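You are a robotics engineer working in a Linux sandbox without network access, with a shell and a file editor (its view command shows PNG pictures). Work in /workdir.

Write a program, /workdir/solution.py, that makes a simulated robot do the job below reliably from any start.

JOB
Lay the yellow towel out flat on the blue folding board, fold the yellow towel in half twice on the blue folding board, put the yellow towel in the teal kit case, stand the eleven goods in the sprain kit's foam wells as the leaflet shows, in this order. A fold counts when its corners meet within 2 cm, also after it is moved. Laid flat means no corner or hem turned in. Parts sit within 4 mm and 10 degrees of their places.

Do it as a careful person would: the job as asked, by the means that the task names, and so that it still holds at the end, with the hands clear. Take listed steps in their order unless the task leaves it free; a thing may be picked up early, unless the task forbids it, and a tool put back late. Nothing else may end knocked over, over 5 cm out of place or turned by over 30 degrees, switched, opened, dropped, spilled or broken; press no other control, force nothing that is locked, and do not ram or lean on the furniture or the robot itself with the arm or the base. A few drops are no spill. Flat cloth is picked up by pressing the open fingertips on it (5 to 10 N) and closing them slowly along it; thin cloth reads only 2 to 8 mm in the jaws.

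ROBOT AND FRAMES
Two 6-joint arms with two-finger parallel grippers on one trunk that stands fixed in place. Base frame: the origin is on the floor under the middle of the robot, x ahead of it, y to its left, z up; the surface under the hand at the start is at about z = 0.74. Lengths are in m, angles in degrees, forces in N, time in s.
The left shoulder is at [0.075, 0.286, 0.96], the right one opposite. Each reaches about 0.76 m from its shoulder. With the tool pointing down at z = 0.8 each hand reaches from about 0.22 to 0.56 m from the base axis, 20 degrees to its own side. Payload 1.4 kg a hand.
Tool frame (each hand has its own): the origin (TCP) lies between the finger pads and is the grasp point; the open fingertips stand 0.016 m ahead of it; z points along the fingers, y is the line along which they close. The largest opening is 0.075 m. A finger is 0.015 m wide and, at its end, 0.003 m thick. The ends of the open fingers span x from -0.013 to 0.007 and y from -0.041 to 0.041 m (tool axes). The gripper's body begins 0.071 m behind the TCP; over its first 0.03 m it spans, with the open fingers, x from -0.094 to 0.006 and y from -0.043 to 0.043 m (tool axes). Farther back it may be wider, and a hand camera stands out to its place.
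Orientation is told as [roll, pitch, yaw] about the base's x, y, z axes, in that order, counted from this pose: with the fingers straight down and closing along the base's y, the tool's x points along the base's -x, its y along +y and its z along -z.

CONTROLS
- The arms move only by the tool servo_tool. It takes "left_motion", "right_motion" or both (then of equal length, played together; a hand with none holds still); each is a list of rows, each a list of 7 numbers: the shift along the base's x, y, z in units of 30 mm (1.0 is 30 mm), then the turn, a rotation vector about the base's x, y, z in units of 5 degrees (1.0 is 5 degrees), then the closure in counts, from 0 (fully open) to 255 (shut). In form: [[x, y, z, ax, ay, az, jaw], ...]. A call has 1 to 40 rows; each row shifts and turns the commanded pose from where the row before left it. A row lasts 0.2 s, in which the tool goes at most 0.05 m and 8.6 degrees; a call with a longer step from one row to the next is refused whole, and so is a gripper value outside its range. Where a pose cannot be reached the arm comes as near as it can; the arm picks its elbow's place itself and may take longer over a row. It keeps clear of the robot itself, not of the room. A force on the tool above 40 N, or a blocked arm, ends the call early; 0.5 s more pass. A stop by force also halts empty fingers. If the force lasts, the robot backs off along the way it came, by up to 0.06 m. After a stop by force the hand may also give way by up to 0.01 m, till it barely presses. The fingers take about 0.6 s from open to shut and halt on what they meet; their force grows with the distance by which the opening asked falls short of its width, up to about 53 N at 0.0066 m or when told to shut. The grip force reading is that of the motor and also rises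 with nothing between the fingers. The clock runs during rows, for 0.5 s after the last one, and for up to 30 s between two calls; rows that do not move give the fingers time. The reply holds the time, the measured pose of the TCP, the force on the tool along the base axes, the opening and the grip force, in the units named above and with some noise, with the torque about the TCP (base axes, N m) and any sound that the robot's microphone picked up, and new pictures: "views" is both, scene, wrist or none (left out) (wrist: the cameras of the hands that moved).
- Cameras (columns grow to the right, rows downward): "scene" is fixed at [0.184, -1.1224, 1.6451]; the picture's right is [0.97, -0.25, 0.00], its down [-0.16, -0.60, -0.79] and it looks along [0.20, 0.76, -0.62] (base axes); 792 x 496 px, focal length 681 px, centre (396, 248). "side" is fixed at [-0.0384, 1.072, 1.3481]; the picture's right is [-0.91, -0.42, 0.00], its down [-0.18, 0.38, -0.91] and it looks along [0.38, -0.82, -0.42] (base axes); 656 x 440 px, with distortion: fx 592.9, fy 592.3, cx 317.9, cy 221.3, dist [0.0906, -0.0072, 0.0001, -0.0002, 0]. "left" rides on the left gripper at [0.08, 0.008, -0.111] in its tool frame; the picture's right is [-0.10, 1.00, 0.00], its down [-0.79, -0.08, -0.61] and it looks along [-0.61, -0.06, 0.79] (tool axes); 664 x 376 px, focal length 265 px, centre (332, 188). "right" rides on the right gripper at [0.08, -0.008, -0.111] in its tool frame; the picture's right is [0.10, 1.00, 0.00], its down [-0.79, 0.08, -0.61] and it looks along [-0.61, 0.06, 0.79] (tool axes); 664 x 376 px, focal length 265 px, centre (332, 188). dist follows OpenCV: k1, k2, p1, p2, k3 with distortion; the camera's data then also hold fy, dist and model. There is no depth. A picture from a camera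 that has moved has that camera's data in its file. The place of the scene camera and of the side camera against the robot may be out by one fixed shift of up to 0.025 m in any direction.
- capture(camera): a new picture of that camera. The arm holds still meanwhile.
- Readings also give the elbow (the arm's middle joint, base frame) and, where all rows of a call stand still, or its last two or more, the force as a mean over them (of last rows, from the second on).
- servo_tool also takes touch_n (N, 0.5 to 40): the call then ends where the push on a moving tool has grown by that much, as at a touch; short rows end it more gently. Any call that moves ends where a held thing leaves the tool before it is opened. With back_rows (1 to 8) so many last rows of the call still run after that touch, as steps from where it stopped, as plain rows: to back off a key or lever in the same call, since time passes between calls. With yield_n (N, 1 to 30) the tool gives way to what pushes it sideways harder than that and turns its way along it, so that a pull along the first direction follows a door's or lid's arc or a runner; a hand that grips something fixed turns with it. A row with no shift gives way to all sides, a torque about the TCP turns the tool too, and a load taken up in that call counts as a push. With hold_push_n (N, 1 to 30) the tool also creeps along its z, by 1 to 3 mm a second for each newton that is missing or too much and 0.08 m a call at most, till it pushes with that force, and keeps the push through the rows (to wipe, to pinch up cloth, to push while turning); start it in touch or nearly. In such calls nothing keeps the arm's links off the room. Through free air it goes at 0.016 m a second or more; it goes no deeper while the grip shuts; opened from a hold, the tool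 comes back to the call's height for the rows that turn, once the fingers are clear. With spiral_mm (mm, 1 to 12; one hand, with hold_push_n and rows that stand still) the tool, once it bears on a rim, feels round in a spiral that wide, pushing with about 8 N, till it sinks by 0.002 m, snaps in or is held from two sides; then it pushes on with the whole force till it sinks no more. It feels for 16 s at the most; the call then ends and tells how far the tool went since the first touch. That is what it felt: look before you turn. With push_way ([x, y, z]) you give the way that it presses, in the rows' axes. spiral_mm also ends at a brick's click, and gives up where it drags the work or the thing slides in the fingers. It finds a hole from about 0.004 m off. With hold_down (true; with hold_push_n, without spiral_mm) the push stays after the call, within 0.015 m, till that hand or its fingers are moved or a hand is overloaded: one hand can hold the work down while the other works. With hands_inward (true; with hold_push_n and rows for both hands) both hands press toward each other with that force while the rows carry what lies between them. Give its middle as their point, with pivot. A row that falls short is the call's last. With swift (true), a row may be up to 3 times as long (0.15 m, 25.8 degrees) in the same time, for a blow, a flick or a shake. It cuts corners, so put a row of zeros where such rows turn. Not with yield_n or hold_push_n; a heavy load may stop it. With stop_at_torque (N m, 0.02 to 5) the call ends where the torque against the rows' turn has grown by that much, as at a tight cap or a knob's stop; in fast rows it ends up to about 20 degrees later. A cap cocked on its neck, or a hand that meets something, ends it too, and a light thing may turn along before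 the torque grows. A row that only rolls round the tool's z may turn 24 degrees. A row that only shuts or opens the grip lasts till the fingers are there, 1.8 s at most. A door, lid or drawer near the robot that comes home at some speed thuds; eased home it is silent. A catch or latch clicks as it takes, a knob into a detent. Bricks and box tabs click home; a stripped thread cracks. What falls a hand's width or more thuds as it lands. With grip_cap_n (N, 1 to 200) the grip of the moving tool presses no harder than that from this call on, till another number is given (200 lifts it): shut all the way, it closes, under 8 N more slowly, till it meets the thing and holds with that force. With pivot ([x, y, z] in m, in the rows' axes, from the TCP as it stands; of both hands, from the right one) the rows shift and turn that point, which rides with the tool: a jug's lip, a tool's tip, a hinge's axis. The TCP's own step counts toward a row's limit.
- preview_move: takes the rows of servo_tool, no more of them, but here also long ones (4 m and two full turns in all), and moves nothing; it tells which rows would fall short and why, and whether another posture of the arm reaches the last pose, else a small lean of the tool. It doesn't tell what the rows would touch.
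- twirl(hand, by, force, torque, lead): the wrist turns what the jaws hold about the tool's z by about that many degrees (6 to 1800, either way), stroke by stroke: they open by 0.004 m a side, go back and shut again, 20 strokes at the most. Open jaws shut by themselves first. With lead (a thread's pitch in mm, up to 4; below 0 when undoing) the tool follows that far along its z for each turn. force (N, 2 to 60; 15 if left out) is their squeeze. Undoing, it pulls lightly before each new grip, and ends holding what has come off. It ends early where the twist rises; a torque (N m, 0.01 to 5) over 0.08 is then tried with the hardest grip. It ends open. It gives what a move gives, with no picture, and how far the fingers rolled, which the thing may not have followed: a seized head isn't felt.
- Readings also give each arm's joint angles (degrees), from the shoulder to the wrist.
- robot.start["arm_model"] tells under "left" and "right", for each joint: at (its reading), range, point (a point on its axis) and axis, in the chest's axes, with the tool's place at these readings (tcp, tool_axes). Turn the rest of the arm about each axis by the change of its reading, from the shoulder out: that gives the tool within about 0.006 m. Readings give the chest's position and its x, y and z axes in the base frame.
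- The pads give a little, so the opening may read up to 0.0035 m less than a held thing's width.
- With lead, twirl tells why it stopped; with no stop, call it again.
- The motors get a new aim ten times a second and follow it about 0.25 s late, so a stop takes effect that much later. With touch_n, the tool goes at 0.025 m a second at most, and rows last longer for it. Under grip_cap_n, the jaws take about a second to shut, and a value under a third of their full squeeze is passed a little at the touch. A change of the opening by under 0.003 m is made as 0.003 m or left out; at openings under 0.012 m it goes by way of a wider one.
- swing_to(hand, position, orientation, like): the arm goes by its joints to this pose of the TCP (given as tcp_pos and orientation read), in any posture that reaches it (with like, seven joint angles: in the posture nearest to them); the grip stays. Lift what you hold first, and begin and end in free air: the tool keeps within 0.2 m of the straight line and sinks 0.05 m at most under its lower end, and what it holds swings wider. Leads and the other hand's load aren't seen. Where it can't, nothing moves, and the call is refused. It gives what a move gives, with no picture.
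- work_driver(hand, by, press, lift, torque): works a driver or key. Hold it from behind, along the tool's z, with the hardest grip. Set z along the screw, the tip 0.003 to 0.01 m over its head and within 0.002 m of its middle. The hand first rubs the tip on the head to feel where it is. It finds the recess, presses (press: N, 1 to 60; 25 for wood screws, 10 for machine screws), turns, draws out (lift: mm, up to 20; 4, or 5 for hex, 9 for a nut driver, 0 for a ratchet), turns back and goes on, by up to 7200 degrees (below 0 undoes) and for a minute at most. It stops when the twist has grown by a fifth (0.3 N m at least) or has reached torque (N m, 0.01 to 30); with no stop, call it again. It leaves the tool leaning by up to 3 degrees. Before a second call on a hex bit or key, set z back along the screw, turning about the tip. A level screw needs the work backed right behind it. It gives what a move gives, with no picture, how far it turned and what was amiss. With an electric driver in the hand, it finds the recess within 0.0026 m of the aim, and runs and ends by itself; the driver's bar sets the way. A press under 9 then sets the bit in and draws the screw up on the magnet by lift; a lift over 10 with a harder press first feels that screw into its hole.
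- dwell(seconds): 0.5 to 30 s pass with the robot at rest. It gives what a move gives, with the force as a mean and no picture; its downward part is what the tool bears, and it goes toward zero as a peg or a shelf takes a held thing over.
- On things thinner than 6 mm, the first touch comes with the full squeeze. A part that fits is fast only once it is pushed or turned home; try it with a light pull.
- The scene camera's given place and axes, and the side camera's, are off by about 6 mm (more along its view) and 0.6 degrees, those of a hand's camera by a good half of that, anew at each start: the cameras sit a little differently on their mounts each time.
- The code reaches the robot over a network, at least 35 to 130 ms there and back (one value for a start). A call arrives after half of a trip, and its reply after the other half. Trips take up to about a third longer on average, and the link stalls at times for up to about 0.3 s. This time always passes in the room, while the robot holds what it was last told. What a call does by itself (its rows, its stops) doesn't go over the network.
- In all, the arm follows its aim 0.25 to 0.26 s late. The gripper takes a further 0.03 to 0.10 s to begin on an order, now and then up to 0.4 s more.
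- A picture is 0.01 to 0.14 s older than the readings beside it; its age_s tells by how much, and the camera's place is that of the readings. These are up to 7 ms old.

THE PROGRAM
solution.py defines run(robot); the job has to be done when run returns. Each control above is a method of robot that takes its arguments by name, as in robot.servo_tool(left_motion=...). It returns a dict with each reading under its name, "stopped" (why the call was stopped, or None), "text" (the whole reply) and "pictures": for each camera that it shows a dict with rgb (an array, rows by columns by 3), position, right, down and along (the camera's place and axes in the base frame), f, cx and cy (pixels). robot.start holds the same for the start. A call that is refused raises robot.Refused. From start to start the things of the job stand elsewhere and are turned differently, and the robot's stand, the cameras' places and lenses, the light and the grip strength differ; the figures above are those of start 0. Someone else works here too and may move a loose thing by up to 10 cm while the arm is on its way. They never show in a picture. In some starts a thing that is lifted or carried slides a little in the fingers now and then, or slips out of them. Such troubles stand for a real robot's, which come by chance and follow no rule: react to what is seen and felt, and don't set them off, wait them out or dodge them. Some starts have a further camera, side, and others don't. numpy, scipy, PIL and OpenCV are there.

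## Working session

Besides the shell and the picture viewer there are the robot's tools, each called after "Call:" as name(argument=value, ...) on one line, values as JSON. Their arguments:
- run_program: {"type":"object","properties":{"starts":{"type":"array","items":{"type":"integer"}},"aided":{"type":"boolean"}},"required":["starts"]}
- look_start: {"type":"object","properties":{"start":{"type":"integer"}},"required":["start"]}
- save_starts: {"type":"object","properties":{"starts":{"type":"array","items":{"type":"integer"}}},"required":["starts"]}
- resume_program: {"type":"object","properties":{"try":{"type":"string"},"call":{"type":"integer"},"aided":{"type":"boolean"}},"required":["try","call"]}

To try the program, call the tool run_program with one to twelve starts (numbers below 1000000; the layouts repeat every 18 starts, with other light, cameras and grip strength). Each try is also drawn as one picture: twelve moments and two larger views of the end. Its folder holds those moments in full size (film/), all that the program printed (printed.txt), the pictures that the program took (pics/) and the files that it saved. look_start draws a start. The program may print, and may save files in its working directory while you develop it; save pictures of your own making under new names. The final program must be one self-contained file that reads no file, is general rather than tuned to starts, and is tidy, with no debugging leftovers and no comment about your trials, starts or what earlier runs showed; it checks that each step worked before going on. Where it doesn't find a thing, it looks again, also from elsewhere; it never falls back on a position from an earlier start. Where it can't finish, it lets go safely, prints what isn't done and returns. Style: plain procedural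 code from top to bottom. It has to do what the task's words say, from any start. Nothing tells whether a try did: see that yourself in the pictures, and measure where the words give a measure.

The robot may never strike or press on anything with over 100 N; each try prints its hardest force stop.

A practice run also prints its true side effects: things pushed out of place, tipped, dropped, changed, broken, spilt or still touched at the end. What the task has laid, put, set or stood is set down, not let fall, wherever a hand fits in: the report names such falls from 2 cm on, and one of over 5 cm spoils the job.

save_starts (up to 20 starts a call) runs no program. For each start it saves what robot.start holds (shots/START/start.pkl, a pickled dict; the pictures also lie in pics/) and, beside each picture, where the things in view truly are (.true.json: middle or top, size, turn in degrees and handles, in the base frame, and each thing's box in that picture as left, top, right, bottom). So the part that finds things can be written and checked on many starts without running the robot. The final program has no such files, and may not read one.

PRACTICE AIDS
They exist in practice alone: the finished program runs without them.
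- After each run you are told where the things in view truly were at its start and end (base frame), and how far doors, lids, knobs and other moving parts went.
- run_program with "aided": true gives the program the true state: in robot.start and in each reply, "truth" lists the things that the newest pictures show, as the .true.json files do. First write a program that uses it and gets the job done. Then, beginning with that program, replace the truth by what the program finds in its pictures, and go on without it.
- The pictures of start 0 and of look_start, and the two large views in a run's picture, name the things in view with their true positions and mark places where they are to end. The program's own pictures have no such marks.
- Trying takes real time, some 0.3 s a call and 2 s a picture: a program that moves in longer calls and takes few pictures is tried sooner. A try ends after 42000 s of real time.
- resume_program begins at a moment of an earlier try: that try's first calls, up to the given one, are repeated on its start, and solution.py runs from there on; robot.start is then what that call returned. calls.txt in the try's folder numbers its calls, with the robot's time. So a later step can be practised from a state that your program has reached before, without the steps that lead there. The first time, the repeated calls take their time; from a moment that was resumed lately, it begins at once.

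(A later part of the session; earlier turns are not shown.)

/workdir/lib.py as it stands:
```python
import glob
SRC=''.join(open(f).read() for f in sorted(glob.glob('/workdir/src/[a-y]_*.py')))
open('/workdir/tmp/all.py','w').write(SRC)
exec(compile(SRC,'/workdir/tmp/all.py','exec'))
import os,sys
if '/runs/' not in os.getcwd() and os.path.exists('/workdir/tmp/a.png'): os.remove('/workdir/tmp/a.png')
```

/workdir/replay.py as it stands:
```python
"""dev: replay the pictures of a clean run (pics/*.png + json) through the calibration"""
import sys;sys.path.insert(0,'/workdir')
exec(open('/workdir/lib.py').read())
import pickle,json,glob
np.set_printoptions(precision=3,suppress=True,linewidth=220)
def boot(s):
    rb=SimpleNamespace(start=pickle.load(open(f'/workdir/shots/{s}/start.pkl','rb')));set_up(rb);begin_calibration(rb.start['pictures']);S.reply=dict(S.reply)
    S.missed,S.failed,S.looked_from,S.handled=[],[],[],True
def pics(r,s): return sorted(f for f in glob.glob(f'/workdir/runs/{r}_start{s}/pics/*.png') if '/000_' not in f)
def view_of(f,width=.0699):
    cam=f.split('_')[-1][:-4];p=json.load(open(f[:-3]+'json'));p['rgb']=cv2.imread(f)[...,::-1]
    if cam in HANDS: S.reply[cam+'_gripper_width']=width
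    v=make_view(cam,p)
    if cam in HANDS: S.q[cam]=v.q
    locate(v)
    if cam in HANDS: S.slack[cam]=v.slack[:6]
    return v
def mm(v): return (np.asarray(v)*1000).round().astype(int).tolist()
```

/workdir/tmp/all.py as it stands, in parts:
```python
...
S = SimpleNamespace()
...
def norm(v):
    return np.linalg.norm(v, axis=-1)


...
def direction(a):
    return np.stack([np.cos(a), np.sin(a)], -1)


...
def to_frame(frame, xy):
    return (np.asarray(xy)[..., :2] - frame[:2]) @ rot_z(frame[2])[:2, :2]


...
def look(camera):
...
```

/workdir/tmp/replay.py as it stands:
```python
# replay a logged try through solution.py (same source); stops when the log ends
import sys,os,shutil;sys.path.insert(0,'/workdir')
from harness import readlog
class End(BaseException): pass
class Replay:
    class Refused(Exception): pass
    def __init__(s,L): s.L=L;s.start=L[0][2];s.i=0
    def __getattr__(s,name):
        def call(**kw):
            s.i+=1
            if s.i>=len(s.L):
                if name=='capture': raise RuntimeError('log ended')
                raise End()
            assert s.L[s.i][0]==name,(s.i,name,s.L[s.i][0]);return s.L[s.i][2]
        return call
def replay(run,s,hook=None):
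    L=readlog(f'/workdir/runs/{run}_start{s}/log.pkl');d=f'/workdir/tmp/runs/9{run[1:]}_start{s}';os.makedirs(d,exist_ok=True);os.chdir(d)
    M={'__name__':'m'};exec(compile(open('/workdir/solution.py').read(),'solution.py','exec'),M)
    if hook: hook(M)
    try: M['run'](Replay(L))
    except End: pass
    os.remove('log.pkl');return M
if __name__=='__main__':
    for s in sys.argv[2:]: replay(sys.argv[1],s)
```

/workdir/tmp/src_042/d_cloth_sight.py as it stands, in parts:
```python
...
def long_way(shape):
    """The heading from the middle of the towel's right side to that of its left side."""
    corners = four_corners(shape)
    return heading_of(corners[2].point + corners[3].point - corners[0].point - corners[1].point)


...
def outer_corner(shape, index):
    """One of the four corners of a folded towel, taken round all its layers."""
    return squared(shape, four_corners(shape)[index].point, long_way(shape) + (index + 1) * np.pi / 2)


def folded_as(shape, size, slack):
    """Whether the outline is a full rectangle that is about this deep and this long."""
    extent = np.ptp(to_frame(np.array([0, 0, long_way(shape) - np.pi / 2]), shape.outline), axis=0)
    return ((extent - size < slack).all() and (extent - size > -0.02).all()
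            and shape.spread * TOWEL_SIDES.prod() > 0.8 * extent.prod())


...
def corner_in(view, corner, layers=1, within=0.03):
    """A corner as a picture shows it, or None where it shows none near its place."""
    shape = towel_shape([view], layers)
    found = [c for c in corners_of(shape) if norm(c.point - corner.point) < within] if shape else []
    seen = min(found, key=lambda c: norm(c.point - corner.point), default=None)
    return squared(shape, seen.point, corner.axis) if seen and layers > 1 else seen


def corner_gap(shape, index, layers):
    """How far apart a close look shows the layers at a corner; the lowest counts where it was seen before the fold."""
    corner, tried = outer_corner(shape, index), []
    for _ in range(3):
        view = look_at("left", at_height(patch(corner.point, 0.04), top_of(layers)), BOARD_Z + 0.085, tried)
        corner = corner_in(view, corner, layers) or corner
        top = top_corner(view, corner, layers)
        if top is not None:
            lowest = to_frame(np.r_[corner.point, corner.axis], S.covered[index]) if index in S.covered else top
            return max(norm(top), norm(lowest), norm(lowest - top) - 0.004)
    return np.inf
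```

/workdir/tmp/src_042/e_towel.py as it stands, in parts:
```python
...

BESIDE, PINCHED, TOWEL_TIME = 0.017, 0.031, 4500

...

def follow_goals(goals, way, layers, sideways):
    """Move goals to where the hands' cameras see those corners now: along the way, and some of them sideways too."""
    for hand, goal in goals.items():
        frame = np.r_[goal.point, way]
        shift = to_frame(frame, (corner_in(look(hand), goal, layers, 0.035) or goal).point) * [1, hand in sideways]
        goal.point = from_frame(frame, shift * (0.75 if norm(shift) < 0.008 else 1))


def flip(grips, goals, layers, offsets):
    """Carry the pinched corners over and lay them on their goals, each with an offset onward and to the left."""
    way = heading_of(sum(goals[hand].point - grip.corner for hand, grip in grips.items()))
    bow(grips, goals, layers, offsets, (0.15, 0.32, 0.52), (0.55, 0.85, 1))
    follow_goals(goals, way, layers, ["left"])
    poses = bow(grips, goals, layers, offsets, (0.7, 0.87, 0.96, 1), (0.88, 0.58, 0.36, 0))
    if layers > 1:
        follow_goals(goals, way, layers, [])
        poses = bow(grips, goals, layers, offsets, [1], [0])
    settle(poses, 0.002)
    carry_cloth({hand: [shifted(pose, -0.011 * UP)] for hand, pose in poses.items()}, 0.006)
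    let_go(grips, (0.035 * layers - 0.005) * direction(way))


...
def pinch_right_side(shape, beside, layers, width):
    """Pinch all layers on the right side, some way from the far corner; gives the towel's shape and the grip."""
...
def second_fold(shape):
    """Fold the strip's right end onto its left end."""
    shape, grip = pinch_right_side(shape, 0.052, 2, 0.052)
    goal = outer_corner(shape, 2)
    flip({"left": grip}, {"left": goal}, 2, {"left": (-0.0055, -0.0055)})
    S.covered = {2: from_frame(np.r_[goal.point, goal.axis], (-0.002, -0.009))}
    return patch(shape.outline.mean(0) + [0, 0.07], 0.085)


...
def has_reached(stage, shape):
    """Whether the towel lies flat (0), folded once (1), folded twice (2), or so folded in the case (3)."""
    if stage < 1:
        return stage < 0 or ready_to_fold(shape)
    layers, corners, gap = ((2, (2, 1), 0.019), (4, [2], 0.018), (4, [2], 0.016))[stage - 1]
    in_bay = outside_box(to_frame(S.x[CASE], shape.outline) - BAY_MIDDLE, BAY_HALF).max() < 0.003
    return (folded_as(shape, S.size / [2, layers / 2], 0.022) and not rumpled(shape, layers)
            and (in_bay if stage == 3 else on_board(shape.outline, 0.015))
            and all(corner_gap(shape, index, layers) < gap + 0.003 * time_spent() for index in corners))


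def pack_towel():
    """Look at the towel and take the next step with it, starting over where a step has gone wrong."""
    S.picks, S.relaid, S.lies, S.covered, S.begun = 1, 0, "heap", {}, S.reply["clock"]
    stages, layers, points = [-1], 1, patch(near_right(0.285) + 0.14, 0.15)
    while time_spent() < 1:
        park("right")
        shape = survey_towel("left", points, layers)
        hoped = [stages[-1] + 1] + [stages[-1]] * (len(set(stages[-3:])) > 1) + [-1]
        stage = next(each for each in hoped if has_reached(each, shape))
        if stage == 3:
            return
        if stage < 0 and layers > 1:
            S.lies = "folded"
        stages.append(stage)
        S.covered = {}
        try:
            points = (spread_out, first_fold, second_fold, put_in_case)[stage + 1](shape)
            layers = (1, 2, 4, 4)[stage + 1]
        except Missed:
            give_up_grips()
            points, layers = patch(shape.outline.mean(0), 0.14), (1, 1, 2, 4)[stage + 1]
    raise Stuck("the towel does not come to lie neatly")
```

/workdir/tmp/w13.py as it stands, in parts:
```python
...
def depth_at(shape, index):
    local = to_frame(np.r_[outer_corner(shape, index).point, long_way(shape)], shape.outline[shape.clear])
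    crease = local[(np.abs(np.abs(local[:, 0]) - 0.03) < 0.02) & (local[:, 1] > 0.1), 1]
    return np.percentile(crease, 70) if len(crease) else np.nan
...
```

```bash
cd /workdir; cat tmp/mc3.py; echo -----; cat tmp/w14.py; echo -----; cat tmp/w13.py; echo ----; cat gooddev.py | head -60; cat harness.py
```

```text
import numpy as np
rng=np.random.default_rng(0);N=200000
n=lambda m,s:m+s*rng.standard_t(6,N)*.85
nm=lambda v:np.linalg.norm(v,axis=-1)
def world(mu,sd=6,dy=2,ss=6,stg=12.6):
    st=n(stg,2.3);sx=n(1,ss);L0=np.c_[n(3.2,3.5),n(4.2-stg,2.5)];L1=np.zeros((N,2));ok1=np.hypot(st,sx)+n(0,2)<19
    m=L0[:,0]/2+n(mu,sd);y=n(dy,4.2)
    L2=np.c_[m+sx/2+n(.5,2),y];L3=np.c_[m-sx/2+n(-.5,2),y-(25-st)+n(0,3.6)]
    A=np.stack([L0,L1,L2,L3],1);c=n(-3,2.6);B=A.copy()
    B[:,0]+=np.c_[c+n(-2.3,3),n(5,3)+rng.exponential(4,N)-3];B[:,1]+=np.c_[c+n(-1.2,1.7),n(.7,3.3)];B[:,2]+=np.c_[c,n(0,2.2)]
    return ok1,A,B
gap=lambda X:nm(X[:,:,None]-X[:,None]).max((1,2))
e2=lambda s:np.c_[n(0,s),n(0,s)]
def report(name,ok1,A,B,a2,a3):
    acc=ok1&a2&a3;bad=(gap(A)>20)|(gap(B)>20)
    print('%-34s s2 %.2f s3 %.2f all %.2f  fail %.3f (bay %.3f)  mean bay gap %.1f'%(name,a2[ok1].mean(),a3[ok1&a2].mean(),acc.mean(),bad[acc].mean(),(gap(B)>20)[acc].mean(),gap(B)[acc].mean()))

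for mu,sd in((-2.5,4.7),(-4,4.7),(-1,4.7),(2,5.8)):
    ok1,A,B=world(mu,sd,1.5,7,12.6);print('mu',mu,sd)
    oA=A.max(1)+e2(1.2);oB=B.max(1)+e2(1.2);tA=A[:,3]-oA+e2(1);tB=B[:,3]-oB+e2(1);tB[:,1]+=1.5;tA[:,1]+=1.5
    env=A[:,:2].max(1);cov=env+e2(3.5)+[-2,-9]-oA
    dep=np.minimum(A[:,:2,0].mean(1),A[:,2:,0].mean(1))+1.8+n(0,3)-oA[:,0]
    mx=lambda *a:np.max(a,0)
    report('now',ok1,A,B,mx(nm(tA),nm(cov),nm(cov-tA)-4)<18.6,nm(tB)<16.6)
    hid=np.c_[np.minimum((cov[:,0]+dep)/2-2,0),cov[:,1]]
    for g2,g3 in((17.5,16),(17,15.5),(16.5,15)):
        base=mx(nm(tA),nm(hid),nm(hid-tA))
        report(' tighter only %g %g'%(g2,g3),ok1,A,B,mx(nm(tA),nm(cov),nm(cov-tA)-4)<g2,nm(tB)<g3)
        report(' prior',ok1,A,B,base<g2,mx(nm(tB),nm(tB-[-9,-2]))<g3)
        hb=np.c_[np.minimum(hid[:,0]-tA[:,0]+tB[:,0]-4.5,0),-2+0*dep]
        report(' lag',ok1,A,B,base<g2,mx(nm(tB),nm(hb),nm(hb-tB))<g3)
        report(' ahead',ok1,A,B,mx(base,nm(hid+[-4.5,6]-tA))<g2,nm(tB)<g3)
-----
exec(open('/workdir/replay.py').read())
import re
boot(136)
rows=pickle.load(open('/workdir/tmp/w6.pkl','rb'));out={'l':[],'r':[]};prev=None
ev=lambda s:eval(s.replace('array',''))
def geo(h,tip,way):
    hand={'l':'left','r':'right'}[h];p,c=pose_for_tip(hand,tip/1000,way+np.pi/2)
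    return norm(tip[:2]-S.base[hand][:2]*1000),np.degrees(np.arccos(-p[1][2,2])),np.degrees(np.arcsin(p[1][2,1])),np.degrees(wrap(heading_of(p[1][:,1])-way,np.pi))
for r in rows:
    S.x=r['x']
    C=r['C']*1000
    if r['layers']==1: prev=r;continue
    if r['layers']!=2 or prev is None or prev['s']!=r['s']: prev=None;continue
    t=open(r['f'].rsplit('/',1)[0]+'/dev.txt').read();t=t[t.index('[L1 m%d '%prev['m']):t.index('[L2 m%d '%r['m'])];p=prev;prev=None
    if 'flip 1' not in t or '\nmid' not in t or r['run'] not in('027','028','040'): continue
    F={h:(np.array(c),np.array(sp),np.array(g)) for h,c,sp,g in ev(re.search(r'flip 1 (.*)',t)[1])}
    e=re.search(r'\nend (.*?\)\]) (.*)',t);E={h:(np.array(a),np.array(b)) for h,a,b in ev(e[1])};EC=np.array(ev(e[2]),float)
    B=p['C']*1000;A=np.array(ev(re.findall(r'after (.*)',t)[-1]),float);M={m[0]:m for m in ev(re.search(r'\nmid (.*)',t)[1])}
    way=heading_of(sum(F[h][2]-F[h][0] for h in F));W=rot_z(way)[:2,:2];loc=lambda v:np.asarray(v,float)[:2]@W
    for h in 'rl':
        c,sp,g=F[h];i=norm(B[:,:2]-c).argmin();j=norm(B[:,:2]-g).argmin();tip,g2=E[h];MC=np.array(M[h][2],float)
        seen=loc(np.array(M[h][1])-MC[j,:2])[0] if M[h][1] else np.nan
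        out[h].append([loc(C[i]-C[j])[0],loc(g-c)[0],loc(g-B[j,:2])[0],loc(A[j]-B[j])[0],loc(MC[j]-A[j])[0],loc(EC[j]-MC[j])[0],loc(C[j]-EC[j])[0],seen,*loc(EC[i,:2]-tip[:2]),EC[i,2],loc(C[i,:2]-tip[:2])[0]-loc(sp)[0],C[i,2]-746,MC[i,2],*geo(h,tip,way),loc(tip[:2]-g)[0]+loc(sp)[0],int(r['run'])])
names='split depth goalerr pinch up down release seenerr endx endy endz d height midz reach tilt roll turn aim run'.split();print(names)

for h in 'rl':
    A=np.nan_to_num(np.array(out[h]));A=A[abs(A[:,0])<30];print(h,len(A),dict(zip(names[-6:],zip(A.mean(0)[-6:].round().tolist(),A.std(0)[-6:].round().tolist()))))
    for k in (0,6,11): print('  ',names[k],{n:round(float(c),2) for n,c in zip(names,np.corrcoef(A.T)[k]) if abs(c)>.22 and n!=names[k]})
    if h=='r':
        A=A[np.argsort(A[:,-6])]
        for part in np.array_split(A,6): print(part[:,-6:-2].mean(0).round(),'split-aim',(part[:,0]-part[:,-2]).mean().round(1),(part[:,0]-part[:,-2]).std().round(1),'d',part[:,11].mean().round(1),'rel',part[:,6].mean().round(1))
-----
exec(open('/workdir/replay.py').read())
boot(136)
rows=pickle.load(open('/workdir/tmp/w6.pkl','rb'));out=[];prev=None
def depth_at(shape, index):
    local = to_frame(np.r_[outer_corner(shape, index).point, long_way(shape)], shape.outline[shape.clear])
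    crease = local[(np.abs(np.abs(local[:, 0]) - 0.03) < 0.02) & (local[:, 1] > 0.1), 1]
    return np.percentile(crease, 70) if len(crease) else np.nan
dd=[]
for r in rows:
    sh=r['shape'];S.x=r['x'];C=r['C']
    if r['layers']==1: prev=None;continue
    if r['layers']==2:
        o=np.argsort(C[:,1]);Rr=o[:2][np.argsort(C[o[:2],2])];L=o[2:][np.argsort(C[o[2:],2])];idx=[L[0],L[1],Rr[1],Rr[0]];prev=r
        if folded_as(sh,r['size']/[2,1],.022): dd.append([depth_at(sh,1)-r['size'][0]/2,depth_at(sh,2)-r['size'][0]/2])
        continue
    if prev is None or sh.outline[:,1].mean()<S.x[BOARD][1]-.2 or not folded_as(sh,r['size']/2,.022): continue
    c=outer_corner(sh,2);fr=np.r_[c.point,c.axis];T=to_frame(fr,C[idx]);g=to_frame(fr,outer_corner(prev['shape'],2).point)
    out.append(np.array([T[:2,0].min()-T[:,0].max(),min(T[:2,0].min(),T[2:,0].mean()-.002)-T[:,0].max(),depth_at(prev['shape'],2)-depth_at(sh,2),r['size'][0]/2-depth_at(sh,2),g[0],T[:,0].max(),T[2:,0].mean()-T[:2,0].mean()])*1000);prev=None
dd=np.array(dd)*1000;print('strip depths - D/2',np.nanmean(dd,0),np.nanstd(dd,0),np.isnan(dd).sum(0),np.nanmin(dd,0),np.nanmax(dd,0))
A=np.array(out);print(np.isnan(A).sum(0));A=A[np.isfinite(A).all(1)];A=A[np.argsort(A[:,-1])]
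print('\n'.join(' '.join('%4.0f'%x for x in a) for a in A[-32:]))
for name,m in(('all',A[:,-1]>-99),('top beyond -4',A[:,-1]>-4)):
  for k in (0,1):
    for cols in ([2],[3],[4],[2,4],[2,3,4]):
        X=np.c_[np.ones(m.sum()),A[m][:,cols]];y=A[m,k];b=np.linalg.lstsq(X,y,rcond=None)[0];print(name,k,cols,b.round(2),'sd %.1f of %.1f'%((y-X@b).std(),y.std()))
----
# dev wrappers for the goods
DEVG=SimpleNamespace(n=0,case=None,limit=205*60)
def T_case(): return [t for t in (S.robot.truth or []) if t['name']=='teal kit case' and 'centre' in t]
def mine(p): return at_height(from_frame(np.r_[S.x[CASE][:2],S.x[BOARD][2]],np.array(p[:2])-DEVG.case),p[2])
def mm(v): return str((np.asarray(v)*1000).round().astype(int).tolist()).replace(', ',',')
def W(*a): print(*a,end=' ',file=F,flush=True)
def true_of(good,within=.03):
    if DEVG.case is None: return None
    c=middle_of(good);T=[t for t in S.robot.truth if t['name'].endswith(good.kind) and norm(mine(t['centre'])-c)<within]
    return min(T,key=lambda t:norm(mine(t['centre'])-c)) if T else None
def err(good,within=.03):
    t=true_of(good,within);return '?' if t is None else mm(middle_of(good)-mine(t['centre']))+'%d/%d'%(np.arccos(min(good.axes[2,2],1))/DEG,t['tilt'])
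@wrapper('look_at_goods')
def _(old):
    view=old();DEVG.n+=1;f=sys._getframe(2);tag=f.f_code.co_name
    if T_case(): DEVG.case=np.array(T_case()[0]['centre'][:2])
    pickle.dump(dict(view=slim(view),tag=tag,T=S.robot.truth,x=S.x,goods=S.goods,target=S.held,tool=tool_pose('right'),width=opening('right'),filled=S.filled,case_seen=view.case_seen,call=S.robot.n),open('g%03d.pkl'%DEVG.n,'wb'));return view
@wrapper('see_goods')
def _(old,view,fallen=()):
    before=list(S.goods);old(view,fallen);new=[g for g in S.goods if not any(g is b for b in before)];gone=[g for g in before if not any(g is b for b in S.goods)]
    if not S.handled: W('s%d+%d'%(DEVG.n,len(new)));new=[g for g in new if DEVG.case is not None and true_of(g,.008) is None]
    for g in new: W('NEW%d'%DEVG.n,g.kind,mm(g.foot[:2]),err(g),'m%.2f'%g.match)
    for g in gone: W('GONE%d'%DEVG.n,g.kind,mm(g.foot[:2]),err(g))
@wrapper('plan_for')
def _(old,index):
    if time.time()-S.robot.t0>DEVG.limit: raise Stuck('dev time')
    p=old(index);W('\n%d%s%s t%d c%.1f g%d #%d'%(index,p.good.kind[:3],'*' if p.index is None else '',np.arccos(-p.take[1][2,2])/DEG*np.sign(p.take[1][2,0]),p.cost,DEVG.n+1,S.robot.n));DEVG.good=p.good;return p
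@wrapper('work_jaws')
def _(old,widths,**k):
    if 'grip_cap_n' in k: g=DEVG.good;W('see',err(g))
    r=old(widths,**k)
    if 'grip_cap_n' in k: W('w%.0f'%(opening('right')*1000))
    return r
@wrapper('look_in_hand')
def _(old):
    h=S.held.hold;v=old();W('|%d%d%s'%(v.located,v.case_seen,'' if S.held.hold is not h else 'NOFIT'),err(S.held));return v
@wrapper('has_entered')
def _(old,good,index):
    r=old(good,index);W('in' if r else 'OUT'+mm(good.foot-well_place(index).foot));return r
@wrapper('check_seated')
def _(old,good,view):
    n=DEVG.n;old(good,view);last=len(S.filled)==11 and DEVG.__dict__.get('full');DEVG.full=len(S.filled)==11
    if not last or DEVG.n>n or good.well is None: W('=>',good.kind[:3] if last else '','ok' if good.well is not None else 'LOOSE','+%d'%(DEVG.n-n) if DEVG.n>n else '',err(good),'t%d r%d'%(S.reply['clock'],(time.time()-S.robot.t0)/60))
@wrapper('follow')
def _(old,*a,**k):
    r=old(*a,**k)
    if not r and 'hold_push_n' not in k: W('{#%d %s}'%(S.robot.n,(S.reply['stopped'] or '')[15:70] or re.findall(r'\(row \d+: ([^;]*); short by ([\d.]+)',S.reply['text'])[:1]))
    return r
def _init(self,*a): Exception.__init__(self,*a);W('MISSED(%s)'%a[0])
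Missed.__init__=_init
def knock(kind):
    S.search,S.handled,S.missed,S.failed,S.looked_from=np.array([.4,-.3]),False,[],[],[];park('left');find_case('right');find_goods()
    p=min((plan_move(g) for g in S.goods if g.kind==kind),key=lambda p:p.cost);DEVG.good=g=p.good;take(p);spots,c=free_spots(g);rng=np.random.default_rng(start_no())
    turns=(rot_z(HEADINGS[::2])[:,None]@rot_y(np.array([72*DEG]))[0]@rot_z(HEADINGS[::4])).reshape(-1,3,3)
    feet=spots[:,None]+.035*UP-(turns@(half_size(kind)*UP))
    cost=c[:,None]+hold_costs(g,SimpleNamespace(foot=feet,axes=turns),g.hold,.006)+rng.random(feet.shape[:2])+10*((turns@g.hold[1])[:,2,1])**2
    i,j=np.unravel_index(cost.argmin(),cost.shape);W('knock',cost.min())
    cross_over(pose_at(SimpleNamespace(foot=feet[i,j],axes=turns[j]),g.hold),0);work_jaws({'right':[.07]*4});S.held=None;S.goods=[]
    glide({'right':[shifted(tool_pose('right'),.06*UP)]});cross_over(rest_pose('right'),OPEN)
    old=globals()['find_goods']
import pickle,time,json
class Rec:
    """dev only: logs calls"""
    def __init__(s,robot):
        s.r=robot;s.start=robot.start;s.Refused=robot.Refused;s.n=0;s.f=open('log.pkl','wb');pickle.dump(('start',{},robot.start),s.f);s.t0=time.time();s.truth=robot.start.get('truth')
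    def __getattr__(s,name):
        def call(**kw):
            r=getattr(s.r,name)(**kw);s.n+=1
            q=dict(r);q['real']=time.time()-s.t0
            if r.get('truth'): s.truth=r['truth']
            pickle.dump((name,kw,q),s.f);s.f.flush()
            if r.get('stopped'): print('   call',s.n,'stopped:',r['stopped'])
            return r
        return call
def readlog(path):
    out=[]
    with open(path,'rb') as f:
        while True:
            try: out.append(pickle.load(f))
            except EOFError: return out
```

```bash
cd /workdir; cat tmp/mc2.py; echo ----; cat tmp/w12.py; echo; echo ----; nproc
```

```text
import numpy as np
rng=np.random.default_rng(0);N=200000
n=lambda m,s:m+s*rng.standard_t(6,N)*.85
nm=lambda v:np.linalg.norm(v,axis=-1)
def world(mu,sd=6,dy=2,ss=6,stg=12.6):
    st=n(stg,2.3);sx=n(1,ss);L0=np.c_[n(3.2,3.5),n(4.2-stg,2.5)];L1=np.zeros((N,2));ok1=np.hypot(st,sx)+n(0,2)<19
    m=L0[:,0]/2+n(mu,sd);y=n(dy,4.2)
    L2=np.c_[m+sx/2+n(.5,2),y];L3=np.c_[m-sx/2+n(-.5,2),y-(25-st)+n(0,3.6)]
    A=np.stack([L0,L1,L2,L3],1);c=n(-3,2.6);B=A.copy()
    B[:,0]+=np.c_[c+n(-2.3,3),n(5,3)+rng.exponential(4,N)-3];B[:,1]+=np.c_[c+n(-1.2,1.7),n(.7,3.3)];B[:,2]+=np.c_[c,n(0,2.2)]
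    return ok1,A,B
gap=lambda X:nm(X[:,:,None]-X[:,None]).max((1,2))
e2=lambda s:np.c_[n(0,s),n(0,s)]
def report(name,ok1,A,B,a2,a3):
    acc=ok1&a2&a3;bad=(gap(A)>20)|(gap(B)>20)
    print('%-34s s2 %.2f s3 %.2f all %.2f  fail %.3f (bay %.3f)  mean bay gap %.1f'%(name,a2[ok1].mean(),a3[ok1&a2].mean(),acc.mean(),bad[acc].mean(),(gap(B)>20)[acc].mean(),gap(B)[acc].mean()))
for mu,sd,dy,ss,stg in((1.8,5.8,2,7,12.6),(-2.5,4.5,2,7,12.6),(-2.5,4.5,2,4.8,12.6),(-2.5,4.5,0,7,12.6),(-2.5,4.5,4,7,12.6),(-2.5,4.5,0,7,14.6),(-2.5,4.5,3,7,10.6)):
    ok1,A,B=world(mu,sd,dy,ss,stg);print('mu',mu,sd,dy,ss,stg,'ok1',ok1.mean().round(2),'true ok',((gap(A)<20)&(gap(B)<20))[ok1].mean().round(2))
    oA=A.max(1)+e2(1.2);oB=B.max(1)+e2(1.2);tA=A[:,3]-oA+e2(1);tB=B[:,3]-oB+e2(1);tB[:,1]+=1.5;tA[:,1]+=1.5
    env=A[:,:2].max(1);cov=env+e2(3.7)+[-4,-9]-oA
    report('now',ok1,A,B,np.max([nm(tA),nm(cov),nm(cov-tA)-4],0)<18.6,nm(tB)<16.6)
    near=np.minimum(A[:,:2,0].mean(1),A[:,2:,0].mean(1))+n(0,2.3)-oA[:,0]
    hid=np.c_[np.minimum(.7*(near-1.5)+.3*cov[:,0],0),cov[:,1]]
    for g2,g3 in((17,15.5),(17.5,14.5),(16,15)):
        a2=np.max([nm(tA),nm(hid),nm(hid-tA)],0)<g2
        hb=np.c_[np.minimum(hid[:,0]-tA[:,0]+tB[:,0]-4.5,0),-2+0*near]
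        report(' new %g %g'%(g2,g3),ok1,A,B,a2,np.max([nm(tB),nm(hb),nm(hb-tB)],0)<g3)
----
exec(open('/workdir/replay.py').read())
import re
boot(136)
rows=pickle.load(open('/workdir/tmp/w6.pkl','rb'));out={'l':[],'r':[]};prev=None
ev=lambda s:eval(s.replace('array',''))
for r in rows:
    C=r['C']*1000
    if r['layers']==1: prev=r;continue
    if r['layers']!=2 or prev is None or prev['s']!=r['s']: prev=None;continue
    t=open(r['f'].rsplit('/',1)[0]+'/dev.txt').read();t=t[t.index('[L1 m%d '%prev['m']):t.index('[L2 m%d '%r['m'])];p=prev;prev=None
    if 'flip 1' not in t or '\nmid' not in t or r['run'] not in('028','040'): continue
    F={h:(np.array(c),np.array(sp),np.array(g)) for h,c,sp,g in ev(re.search(r'flip 1 (.*)',t)[1])}
    e=re.search(r'\nend (.*?\)\]) (.*)',t);E={h:(np.array(a),np.array(b)) for h,a,b in ev(e[1])};EC=np.array(ev(e[2]),float)
    B=p['C']*1000;A=np.array(ev(re.findall(r'after (.*)',t)[-1]),float);M={m[0]:m for m in ev(re.search(r'\nmid (.*)',t)[1])}
    way=heading_of(sum(F[h][2]-F[h][0] for h in F));W=rot_z(way)[:2,:2];loc=lambda v:np.asarray(v,float)[:2]@W
    for h in 'rl':
        c,sp,g=F[h];i=norm(B[:,:2]-c).argmin();j=norm(B[:,:2]-g).argmin();tip,g2=E[h];MC=np.array(M[h][2],float)
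        seen=loc(np.array(M[h][1])-MC[j,:2])[0] if M[h][1] else np.nan
        out[h].append([loc(C[i]-C[j])[0],loc(g-c)[0],loc(g-B[j,:2])[0],loc(A[j]-B[j])[0],loc(MC[j]-A[j])[0],loc(EC[j]-MC[j])[0],loc(C[j]-EC[j])[0],seen,*loc(EC[i,:2]-tip[:2]),EC[i,2],loc(C[i,:2]-tip[:2])[0]-loc(sp)[0],C[i,2]-746,MC[i,2]])
names='split depth goalerr pinch up down release seenerr endx endy endz d height midz'.split();print(names)
for h in 'rl':
    A=np.array(out[h]);A=A[np.argsort(A[:,0])]
    if h=='r': print('\n'.join(' '.join('%5.0f'%x for x in a) for a in A))
    print(h,np.nanmean(A,0).round(1),np.nanstd(A,0).round(1),np.isnan(A[:,7]).mean());print(np.corrcoef(np.nan_to_num(A).T)[0].round(2))

----
2
```

```bash
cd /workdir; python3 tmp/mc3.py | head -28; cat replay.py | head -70
```

```text
mu -2.5 4.7
now                                s2 0.68 s3 0.74 all 0.45  fail 0.109 (bay 0.083)  mean bay gap 15.1
 tighter only 17.5 16              s2 0.60 s3 0.73 all 0.39  fail 0.096 (bay 0.074)  mean bay gap 14.8
 prior                             s2 0.58 s3 0.69 all 0.36  fail 0.083 (bay 0.063)  mean bay gap 14.6
 lag                               s2 0.58 s3 0.67 all 0.35  fail 0.072 (bay 0.052)  mean bay gap 14.5
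 ahead                             s2 0.56 s3 0.74 all 0.37  fail 0.083 (bay 0.063)  mean bay gap 14.7
 tighter only 17 15.5              s2 0.55 s3 0.70 all 0.35  fail 0.088 (bay 0.068)  mean bay gap 14.6
 prior                             s2 0.54 s3 0.66 all 0.32  fail 0.075 (bay 0.057)  mean bay gap 14.4
 lag                               s2 0.54 s3 0.65 all 0.31  fail 0.065 (bay 0.046)  mean bay gap 14.3
 ahead                             s2 0.51 s3 0.71 all 0.33  fail 0.075 (bay 0.057)  mean bay gap 14.5
 tighter only 16.5 15              s2 0.51 s3 0.68 all 0.31  fail 0.083 (bay 0.063)  mean bay gap 14.5
 prior                             s2 0.49 s3 0.63 all 0.28  fail 0.069 (bay 0.051)  mean bay gap 14.2
 lag                               s2 0.49 s3 0.62 all 0.27  fail 0.058 (bay 0.041)  mean bay gap 14.1
 ahead                             s2 0.46 s3 0.69 all 0.29  fail 0.069 (bay 0.051)  mean bay gap 14.3
mu -4 4.7
now                                s2 0.66 s3 0.73 all 0.43  fail 0.109 (bay 0.076)  mean bay gap 15.0
 tighter only 17.5 16              s2 0.57 s3 0.73 all 0.37  fail 0.098 (bay 0.068)  mean bay gap 14.7
 prior                             s2 0.56 s3 0.69 all 0.34  fail 0.085 (bay 0.058)  mean bay gap 14.5
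 lag                               s2 0.56 s3 0.68 all 0.34  fail 0.076 (bay 0.050)  mean bay gap 14.5
 ahead                             s2 0.53 s3 0.73 all 0.35  fail 0.085 (bay 0.059)  mean bay gap 14.6
 tighter only 17 15.5              s2 0.53 s3 0.70 all 0.33  fail 0.091 (bay 0.063)  mean bay gap 14.5
 prior                             s2 0.51 s3 0.66 all 0.30  fail 0.077 (bay 0.052)  mean bay gap 14.3
 lag                               s2 0.51 s3 0.66 all 0.30  fail 0.069 (bay 0.045)  mean bay gap 14.2
 ahead                             s2 0.49 s3 0.71 all 0.31  fail 0.078 (bay 0.054)  mean bay gap 14.4
 tighter only 16.5 15              s2 0.48 s3 0.68 all 0.29  fail 0.084 (bay 0.058)  mean bay gap 14.3
 prior                             s2 0.46 s3 0.63 all 0.26  fail 0.070 (bay 0.048)  mean bay gap 14.0
 lag                               s2 0.46 s3 0.63 all 0.26  fail 0.063 (bay 0.040)  mean bay gap 14.0
 ahead                             s2 0.44 s3 0.69 all 0.27  fail 0.070 (bay 0.048)  mean bay gap 14.2
"""dev: replay the pictures of a clean run (pics/*.png + json) through the calibration"""
import sys;sys.path.insert(0,'/workdir')
exec(open('/workdir/lib.py').read())
import pickle,json,glob
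np.set_printoptions(precision=3,suppress=True,linewidth=220)
def boot(s):
    rb=SimpleNamespace(start=pickle.load(open(f'/workdir/shots/{s}/start.pkl','rb')));set_up(rb);begin_calibration(rb.start['pictures']);S.reply=dict(S.reply)
    S.missed,S.failed,S.looked_from,S.handled=[],[],[],True
def pics(r,s): return sorted(f for f in glob.glob(f'/workdir/runs/{r}_start{s}/pics/*.png') if '/000_' not in f)
def view_of(f,width=.0699):
    cam=f.split('_')[-1][:-4];p=json.load(open(f[:-3]+'json'));p['rgb']=cv2.imread(f)[...,::-1]
    if cam in HANDS: S.reply[cam+'_gripper_width']=width
    v=make_view(cam,p)
    if cam in HANDS: S.q[cam]=v.q
    locate(v)
    if cam in HANDS: S.slack[cam]=v.slack[:6]
    return v
def mm(v): return (np.asarray(v)*1000).round().astype(int).tolist()
```

```bash
cd /workdir; cat > tmp/ed8.py <<'EOF'
import re
def sub(path, old, new):
    s=open(path).read(); assert s.count(old)==1,(path,old,s.count(old)); open(path,'w').write(s.replace(old,new))
D='/workdir/src/d_cloth_sight.py';E='/workdir/src/e_towel.py'
sub(D,'''def folded_as(shape, size, slack):''','''def depth_at(shape, index):
    """How far a folded towel's first crease lies from its hems, beside its far right (1) or far left (2) corner."""
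    local = to_frame(np.r_[outer_corner(shape, index).point, long_way(shape)], shape.outline[shape.clear])
    crease = local[(np.abs(np.abs(local[:, 0]) - 0.03) < 0.02) & (local[:, 1] > 0.1), 1]
    return np.percentile(crease, 70) if len(crease) else S.size[0] / 2 - 0.003


def folded_as(shape, size, slack):''')
sub(D,'''def corner_gap(shape, index, layers):
    """How far apart a close look shows the layers at a corner; the lowest counts where it was seen before the fold."""
    corner, tried = outer_corner(shape, index), []
''','''def lowest_corner(shape, index, stage, corner, top):
    """Where the lowest layer's corner lies beside the top one; as it may be hidden, this goes by what showed before.

    An upper half that overhangs the lower one makes the towel deeper, and the lower one trails when it is drawn along.
    """
    if stage == 3:
        return np.array([min(top[0] + S.lag - 0.0045, 0), -0.002])
    if index not in S.covered:
        return top
    lowest = to_frame(np.r_[corner.point, corner.axis], S.covered[index])
    if stage == 2:
        lowest[0] = min((lowest[0] + S.depth - depth_at(shape, index)) / 2 - 0.002, 0)
        S.lag = lowest[0] - top[0]
    return lowest


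def corner_gap(shape, index, stage):
    """How far apart a close look shows the layers at a corner, after the first fold, the second, or in the case."""
    corner, layers, tried = outer_corner(shape, index), min(2 * stage, 4), []
''')
sub(D,'''            lowest = to_frame(np.r_[corner.point, corner.axis], S.covered[index]) if index in S.covered else top
            return max(norm(top), norm(lowest), norm(lowest - top) - 0.004)
''','''            lowest = lowest_corner(shape, index, stage, corner, top)
            return max(norm(top), norm(lowest), norm(lowest - top) - 0.004 * (stage == 1))
''')
sub(E,'''def follow_goals(goals, way, layers, sideways):
    """Move goals to where the hands' cameras see those corners now: along the way, and some of them sideways too."""
    for hand, goal in goals.items():
        frame = np.r_[goal.point, way]
        shift = to_frame(frame, (corner_in(look(hand), goal, layers, 0.035) or goal).point) * [1, hand in sideways]
''','''def follow_goals(goals, way, layers):
    """Move goals along the way to where the hands' cameras see them now; a single layer's left one sideways too."""
    for hand, goal in goals.items():
        frame, sideways = np.r_[goal.point, way], hand == "left" and layers == 1
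        shift = to_frame(frame, (corner_in(look(hand), goal, layers, 0.035) or goal).point) * [1, sideways]
''')
sub(E,'''    follow_goals(goals, way, layers, ["left"])''','''    follow_goals(goals, way, layers)''')
sub(E,'''        follow_goals(goals, way, layers, [])''','''        follow_goals(goals, way, layers)''')
sub(E,'''    """Fold the strip's right end onto its left end."""
    shape, grip = pinch_right_side(shape, 0.052, 2, 0.052)
    goal = outer_corner(shape, 2)
    flip({"left": grip}, {"left": goal}, 2, {"left": (-0.0055, -0.0055)})
''','''    """Fold the strip's right end onto its left end, with the crease of the one over that of the other."""
    shape, grip = pinch_right_side(shape, 0.052, 2, 0.052)
    goal, S.depth, S.lag = outer_corner(shape, 2), depth_at(shape, 2), 0.0
    deeper = np.clip(depth_at(shape, 1) - S.depth, -0.012, 0.012)
    grip.corner = grip.corner + deeper * direction(long_way(shape) + np.pi / 2)
    flip({"left": grip}, {"left": goal}, 2, {"left": (-0.0055, -0.0045)})
''')
sub(E,'''((2, (2, 1), 0.019), (4, [2], 0.018), (4, [2], 0.016))''','''((2, (2, 1), 0.019), (4, [2], 0.0165), (4, [2], 0.015))''')
sub(E,'''corner_gap(shape, index, layers) <''','''corner_gap(shape, index, stage) <''')
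sub(E,'''0.017, 0.031, 4500''','''0.017, 0.031, 6500''')
sub(E,'''    S.picks, S.relaid, S.lies, S.covered, S.begun = 1, 0, "heap", {}, S.reply["clock"]''','''    S.picks, S.relaid, S.lies, S.covered, S.lag, S.begun = 1, 0, "heap", {}, 0.0, S.reply["clock"]''')
EOF
python3 tmp/ed8.py && diff -r src tmp/src_042 | head -120; grep -n "S.depth\|S\.lag" src/*.py; cat exp27.py; cat tmp/rerun.py | head -60; cat tmp/w6.py
```

```text
diff -r src/d_cloth_sight.py tmp/src_042/d_cloth_sight.py
111,117d110
< def depth_at(shape, index):
<     """How far a folded towel's first crease lies from its hems, beside its far right (1) or far left (2) corner."""
<     local = to_frame(np.r_[outer_corner(shape, index).point, long_way(shape)], shape.outline[shape.clear])
<     crease = local[(np.abs(np.abs(local[:, 0]) - 0.03) < 0.02) & (local[:, 1] > 0.1), 1]
<     return np.percentile(crease, 70) if len(crease) else S.size[0] / 2 - 0.003
< 
< 
190,208c183,185
< def lowest_corner(shape, index, stage, corner, top):
<     """Where the lowest layer's corner lies beside the top one; as it may be hidden, this goes by what showed before.
< 
<     An upper half that overhangs the lower one makes the towel deeper, and the lower one trails when it is drawn along.
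<     """
<     if stage == 3:
<         return np.array([min(top[0] + S.lag - 0.0045, 0), -0.002])
<     if index not in S.covered:
<         return top
<     lowest = to_frame(np.r_[corner.point, corner.axis], S.covered[index])
<     if stage == 2:
<         lowest[0] = min((lowest[0] + S.depth - depth_at(shape, index)) / 2 - 0.002, 0)
<         S.lag = lowest[0] - top[0]
<     return lowest
< 
< 
< def corner_gap(shape, index, stage):
<     """How far apart a close look shows the layers at a corner, after the first fold, the second, or in the case."""
<     corner, layers, tried = outer_corner(shape, index), min(2 * stage, 4), []
---
> def corner_gap(shape, index, layers):
>     """How far apart a close look shows the layers at a corner; the lowest counts where it was seen before the fold."""
>     corner, tried = outer_corner(shape, index), []
214,215c191,192
<             lowest = lowest_corner(shape, index, stage, corner, top)
<             return max(norm(top), norm(lowest), norm(lowest - top) - 0.004 * (stage == 1))
---
>             lowest = to_frame(np.r_[corner.point, corner.axis], S.covered[index]) if index in S.covered else top
>             return max(norm(top), norm(lowest), norm(lowest - top) - 0.004)
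diff -r src/e_towel.py tmp/src_042/e_towel.py
5c5
< BESIDE, PINCHED, TOWEL_TIME = 0.017, 0.031, 6500
---
> BESIDE, PINCHED, TOWEL_TIME = 0.017, 0.031, 4500
339,340c339,340
< def follow_goals(goals, way, layers):
<     """Move goals along the way to where the hands' cameras see them now; a single layer's left one sideways too."""
---
> def follow_goals(goals, way, layers, sideways):
>     """Move goals to where the hands' cameras see those corners now: along the way, and some of them sideways too."""
342,343c342,343
<         frame, sideways = np.r_[goal.point, way], hand == "left" and layers == 1
<         shift = to_frame(frame, (corner_in(look(hand), goal, layers, 0.035) or goal).point) * [1, sideways]
---
>         frame = np.r_[goal.point, way]
>         shift = to_frame(frame, (corner_in(look(hand), goal, layers, 0.035) or goal).point) * [1, hand in sideways]
351c351
<     follow_goals(goals, way, layers)
---
>     follow_goals(goals, way, layers, ["left"])
354c354
<         follow_goals(goals, way, layers)
---
>         follow_goals(goals, way, layers, [])
394c394
<     """Fold the strip's right end onto its left end, with the crease of the one over that of the other."""
---
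>     """Fold the strip's right end onto its left end."""
396,399c396,397
<     goal, S.depth, S.lag = outer_corner(shape, 2), depth_at(shape, 2), 0.0
<     deeper = np.clip(depth_at(shape, 1) - S.depth, -0.012, 0.012)
<     grip.corner = grip.corner + deeper * direction(long_way(shape) + np.pi / 2)
<     flip({"left": grip}, {"left": goal}, 2, {"left": (-0.0055, -0.0045)})
---
>     goal = outer_corner(shape, 2)
>     flip({"left": grip}, {"left": goal}, 2, {"left": (-0.0055, -0.0055)})
429c427
<     layers, corners, gap = ((2, (2, 1), 0.019), (4, [2], 0.0165), (4, [2], 0.015))[stage - 1]
---
>     layers, corners, gap = ((2, (2, 1), 0.019), (4, [2], 0.018), (4, [2], 0.016))[stage - 1]
433c431
<             and all(corner_gap(shape, index, stage) < gap + 0.003 * time_spent() for index in corners))
---
>             and all(corner_gap(shape, index, layers) < gap + 0.003 * time_spent() for index in corners))
438c436
<     S.picks, S.relaid, S.lies, S.covered, S.lag, S.begun = 1, 0, "heap", {}, 0.0, S.reply["clock"]
---
>     S.picks, S.relaid, S.lies, S.covered, S.begun = 1, 0, "heap", {}, S.reply["clock"]
src/d_cloth_sight.py:196:        return np.array([min(top[0] + S.lag - 0.0045, 0), -0.002])
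src/d_cloth_sight.py:201:        lowest[0] = min((lowest[0] + S.depth - depth_at(shape, index)) / 2 - 0.002, 0)
src/d_cloth_sight.py:202:        S.lag = lowest[0] - top[0]
src/e_towel.py:396:    goal, S.depth, S.lag = outer_corner(shape, 2), depth_at(shape, 2), 0.0
src/e_towel.py:397:    deeper = np.clip(depth_at(shape, 1) - S.depth, -0.012, 0.012)
src/e_towel.py:438:    S.picks, S.relaid, S.lies, S.covered, S.lag, S.begun = 1, 0, "heap", {}, 0.0, S.reply["clock"]
# run 027: forced redo from the bay, pick widths, carry heights
DEV.force=1;DEV.carry=None;DEV.carries=0
@wrapper('pick_up')
def _(old,shape):
    with safe():
        if S.lies=='folded':
            DEV.picks=DEV.__dict__.get('picks',0)+1
            w=(.025,.031,.037)[(start_no()+DEV.picks)%3];PICKS['folded']=((.3,.3),.04,w,0);P('FOLDEDPICK',w)
    return old(shape)
@wrapper('put_in_case')
def _(old,shape):
    DEV.carries+=1;DEV.carry=(start_no()+DEV.carries)%2
    try: return old(shape)
    finally: DEV.carry=None
@wrapper('lead')
def _(old,ways,stride=.03):
    if DEV.carry is None: return old(ways,stride)
    for stop in ways['left']:
        z=stop[0][2]-BOARD_Z;tip=at_height(stop[0],BOARD_Z+z+DEV.carry*(.03 if z>.042 else .015 if z>.03 else 0))
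        r=old({'left':[(tip,stop[1])]},stride)
        with safe(): S.robot.capture(camera='scene');P('carry',DEV.carry,(tip_of('left')*1000).round().astype(int).tolist(),'%.1f'%(opening('left')*1000),CT())
    return r
@wrapper('stand_goods')
def _(old):
    if start_no()%18==13: old()
@wrapper('pack_towel')
def _(old):
    if start_no()%18!=13: old()
"""exact offline re-execution of a logged run: feeds the logged replies to the program"""
import sys,glob,pickle;sys.path.insert(0,'/workdir')
from harness import readlog
import numpy as np
np.set_printoptions(precision=3,suppress=True,linewidth=220)
class Diverged(BaseException): pass
class Player:
    Refused=type('Refused',(Exception,),{})
        s.log=readlog(path);s.start=s.log[0][2];s.n=0;s.truth=s.start.get('truth');s.t0=1e18;s.strict=True
    def __getattr__(s,name):
        def call(**kw):
            s.n+=1
            if s.n>=len(s.log): raise Diverged('end')
            nm,k,r=s.log[s.n]
            if nm!=name or k.get('camera')!=kw.get('camera'): raise Diverged('call %d %s %s'%(s.n,nm,name))
            if r.get('truth'): s.truth=r['truth']
            return r
        return call
"""build a light data set of the surveyed outlines with truth"""
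exec(open('/workdir/replay.py').read())
boot(136)
def fat(d):
    v=SimpleNamespace(**d);v.rgb=v.rgb.astype(np.float32);v.hidden=v.hidden.astype(np.float32);v.smooth=cv2.GaussianBlur(v.rgb,(0,0),.7)+2
    v.shade=v.smooth/v.gain.astype(np.float32);paint(v);return v
if __name__=='__main__':
    rows=[]
    for r in ('026','027','028','040'):
      for d in sorted(glob.glob(f'/workdir/runs/{r}_start*')):
        for f in sorted(glob.glob(d+'/s[0-9]*.pkl'),key=lambda f:int(f.split('/s')[-1][:-4])):
            D=pickle.load(open(f,'rb'));S.x=D['x']
            if D['T'] is None or 'gain' not in D['views'][0]: continue
            sh=towel_shape([fat(v) for v in D['views']],D['layers']);sh.views=None
            rows.append(dict(f=f,run=r,s=d.split('start')[-1],m=int(f.split('/s')[-1][:-4]),layers=D['layers'],C=np.array(D['T']['own_corners']),size=D['size'],shape=sh,x=D['x'],cams=[v['pose'][0] for v in D['views']]))
    pickle.dump(rows,open('/workdir/tmp/w6.pkl','wb'));print(len(rows))
```

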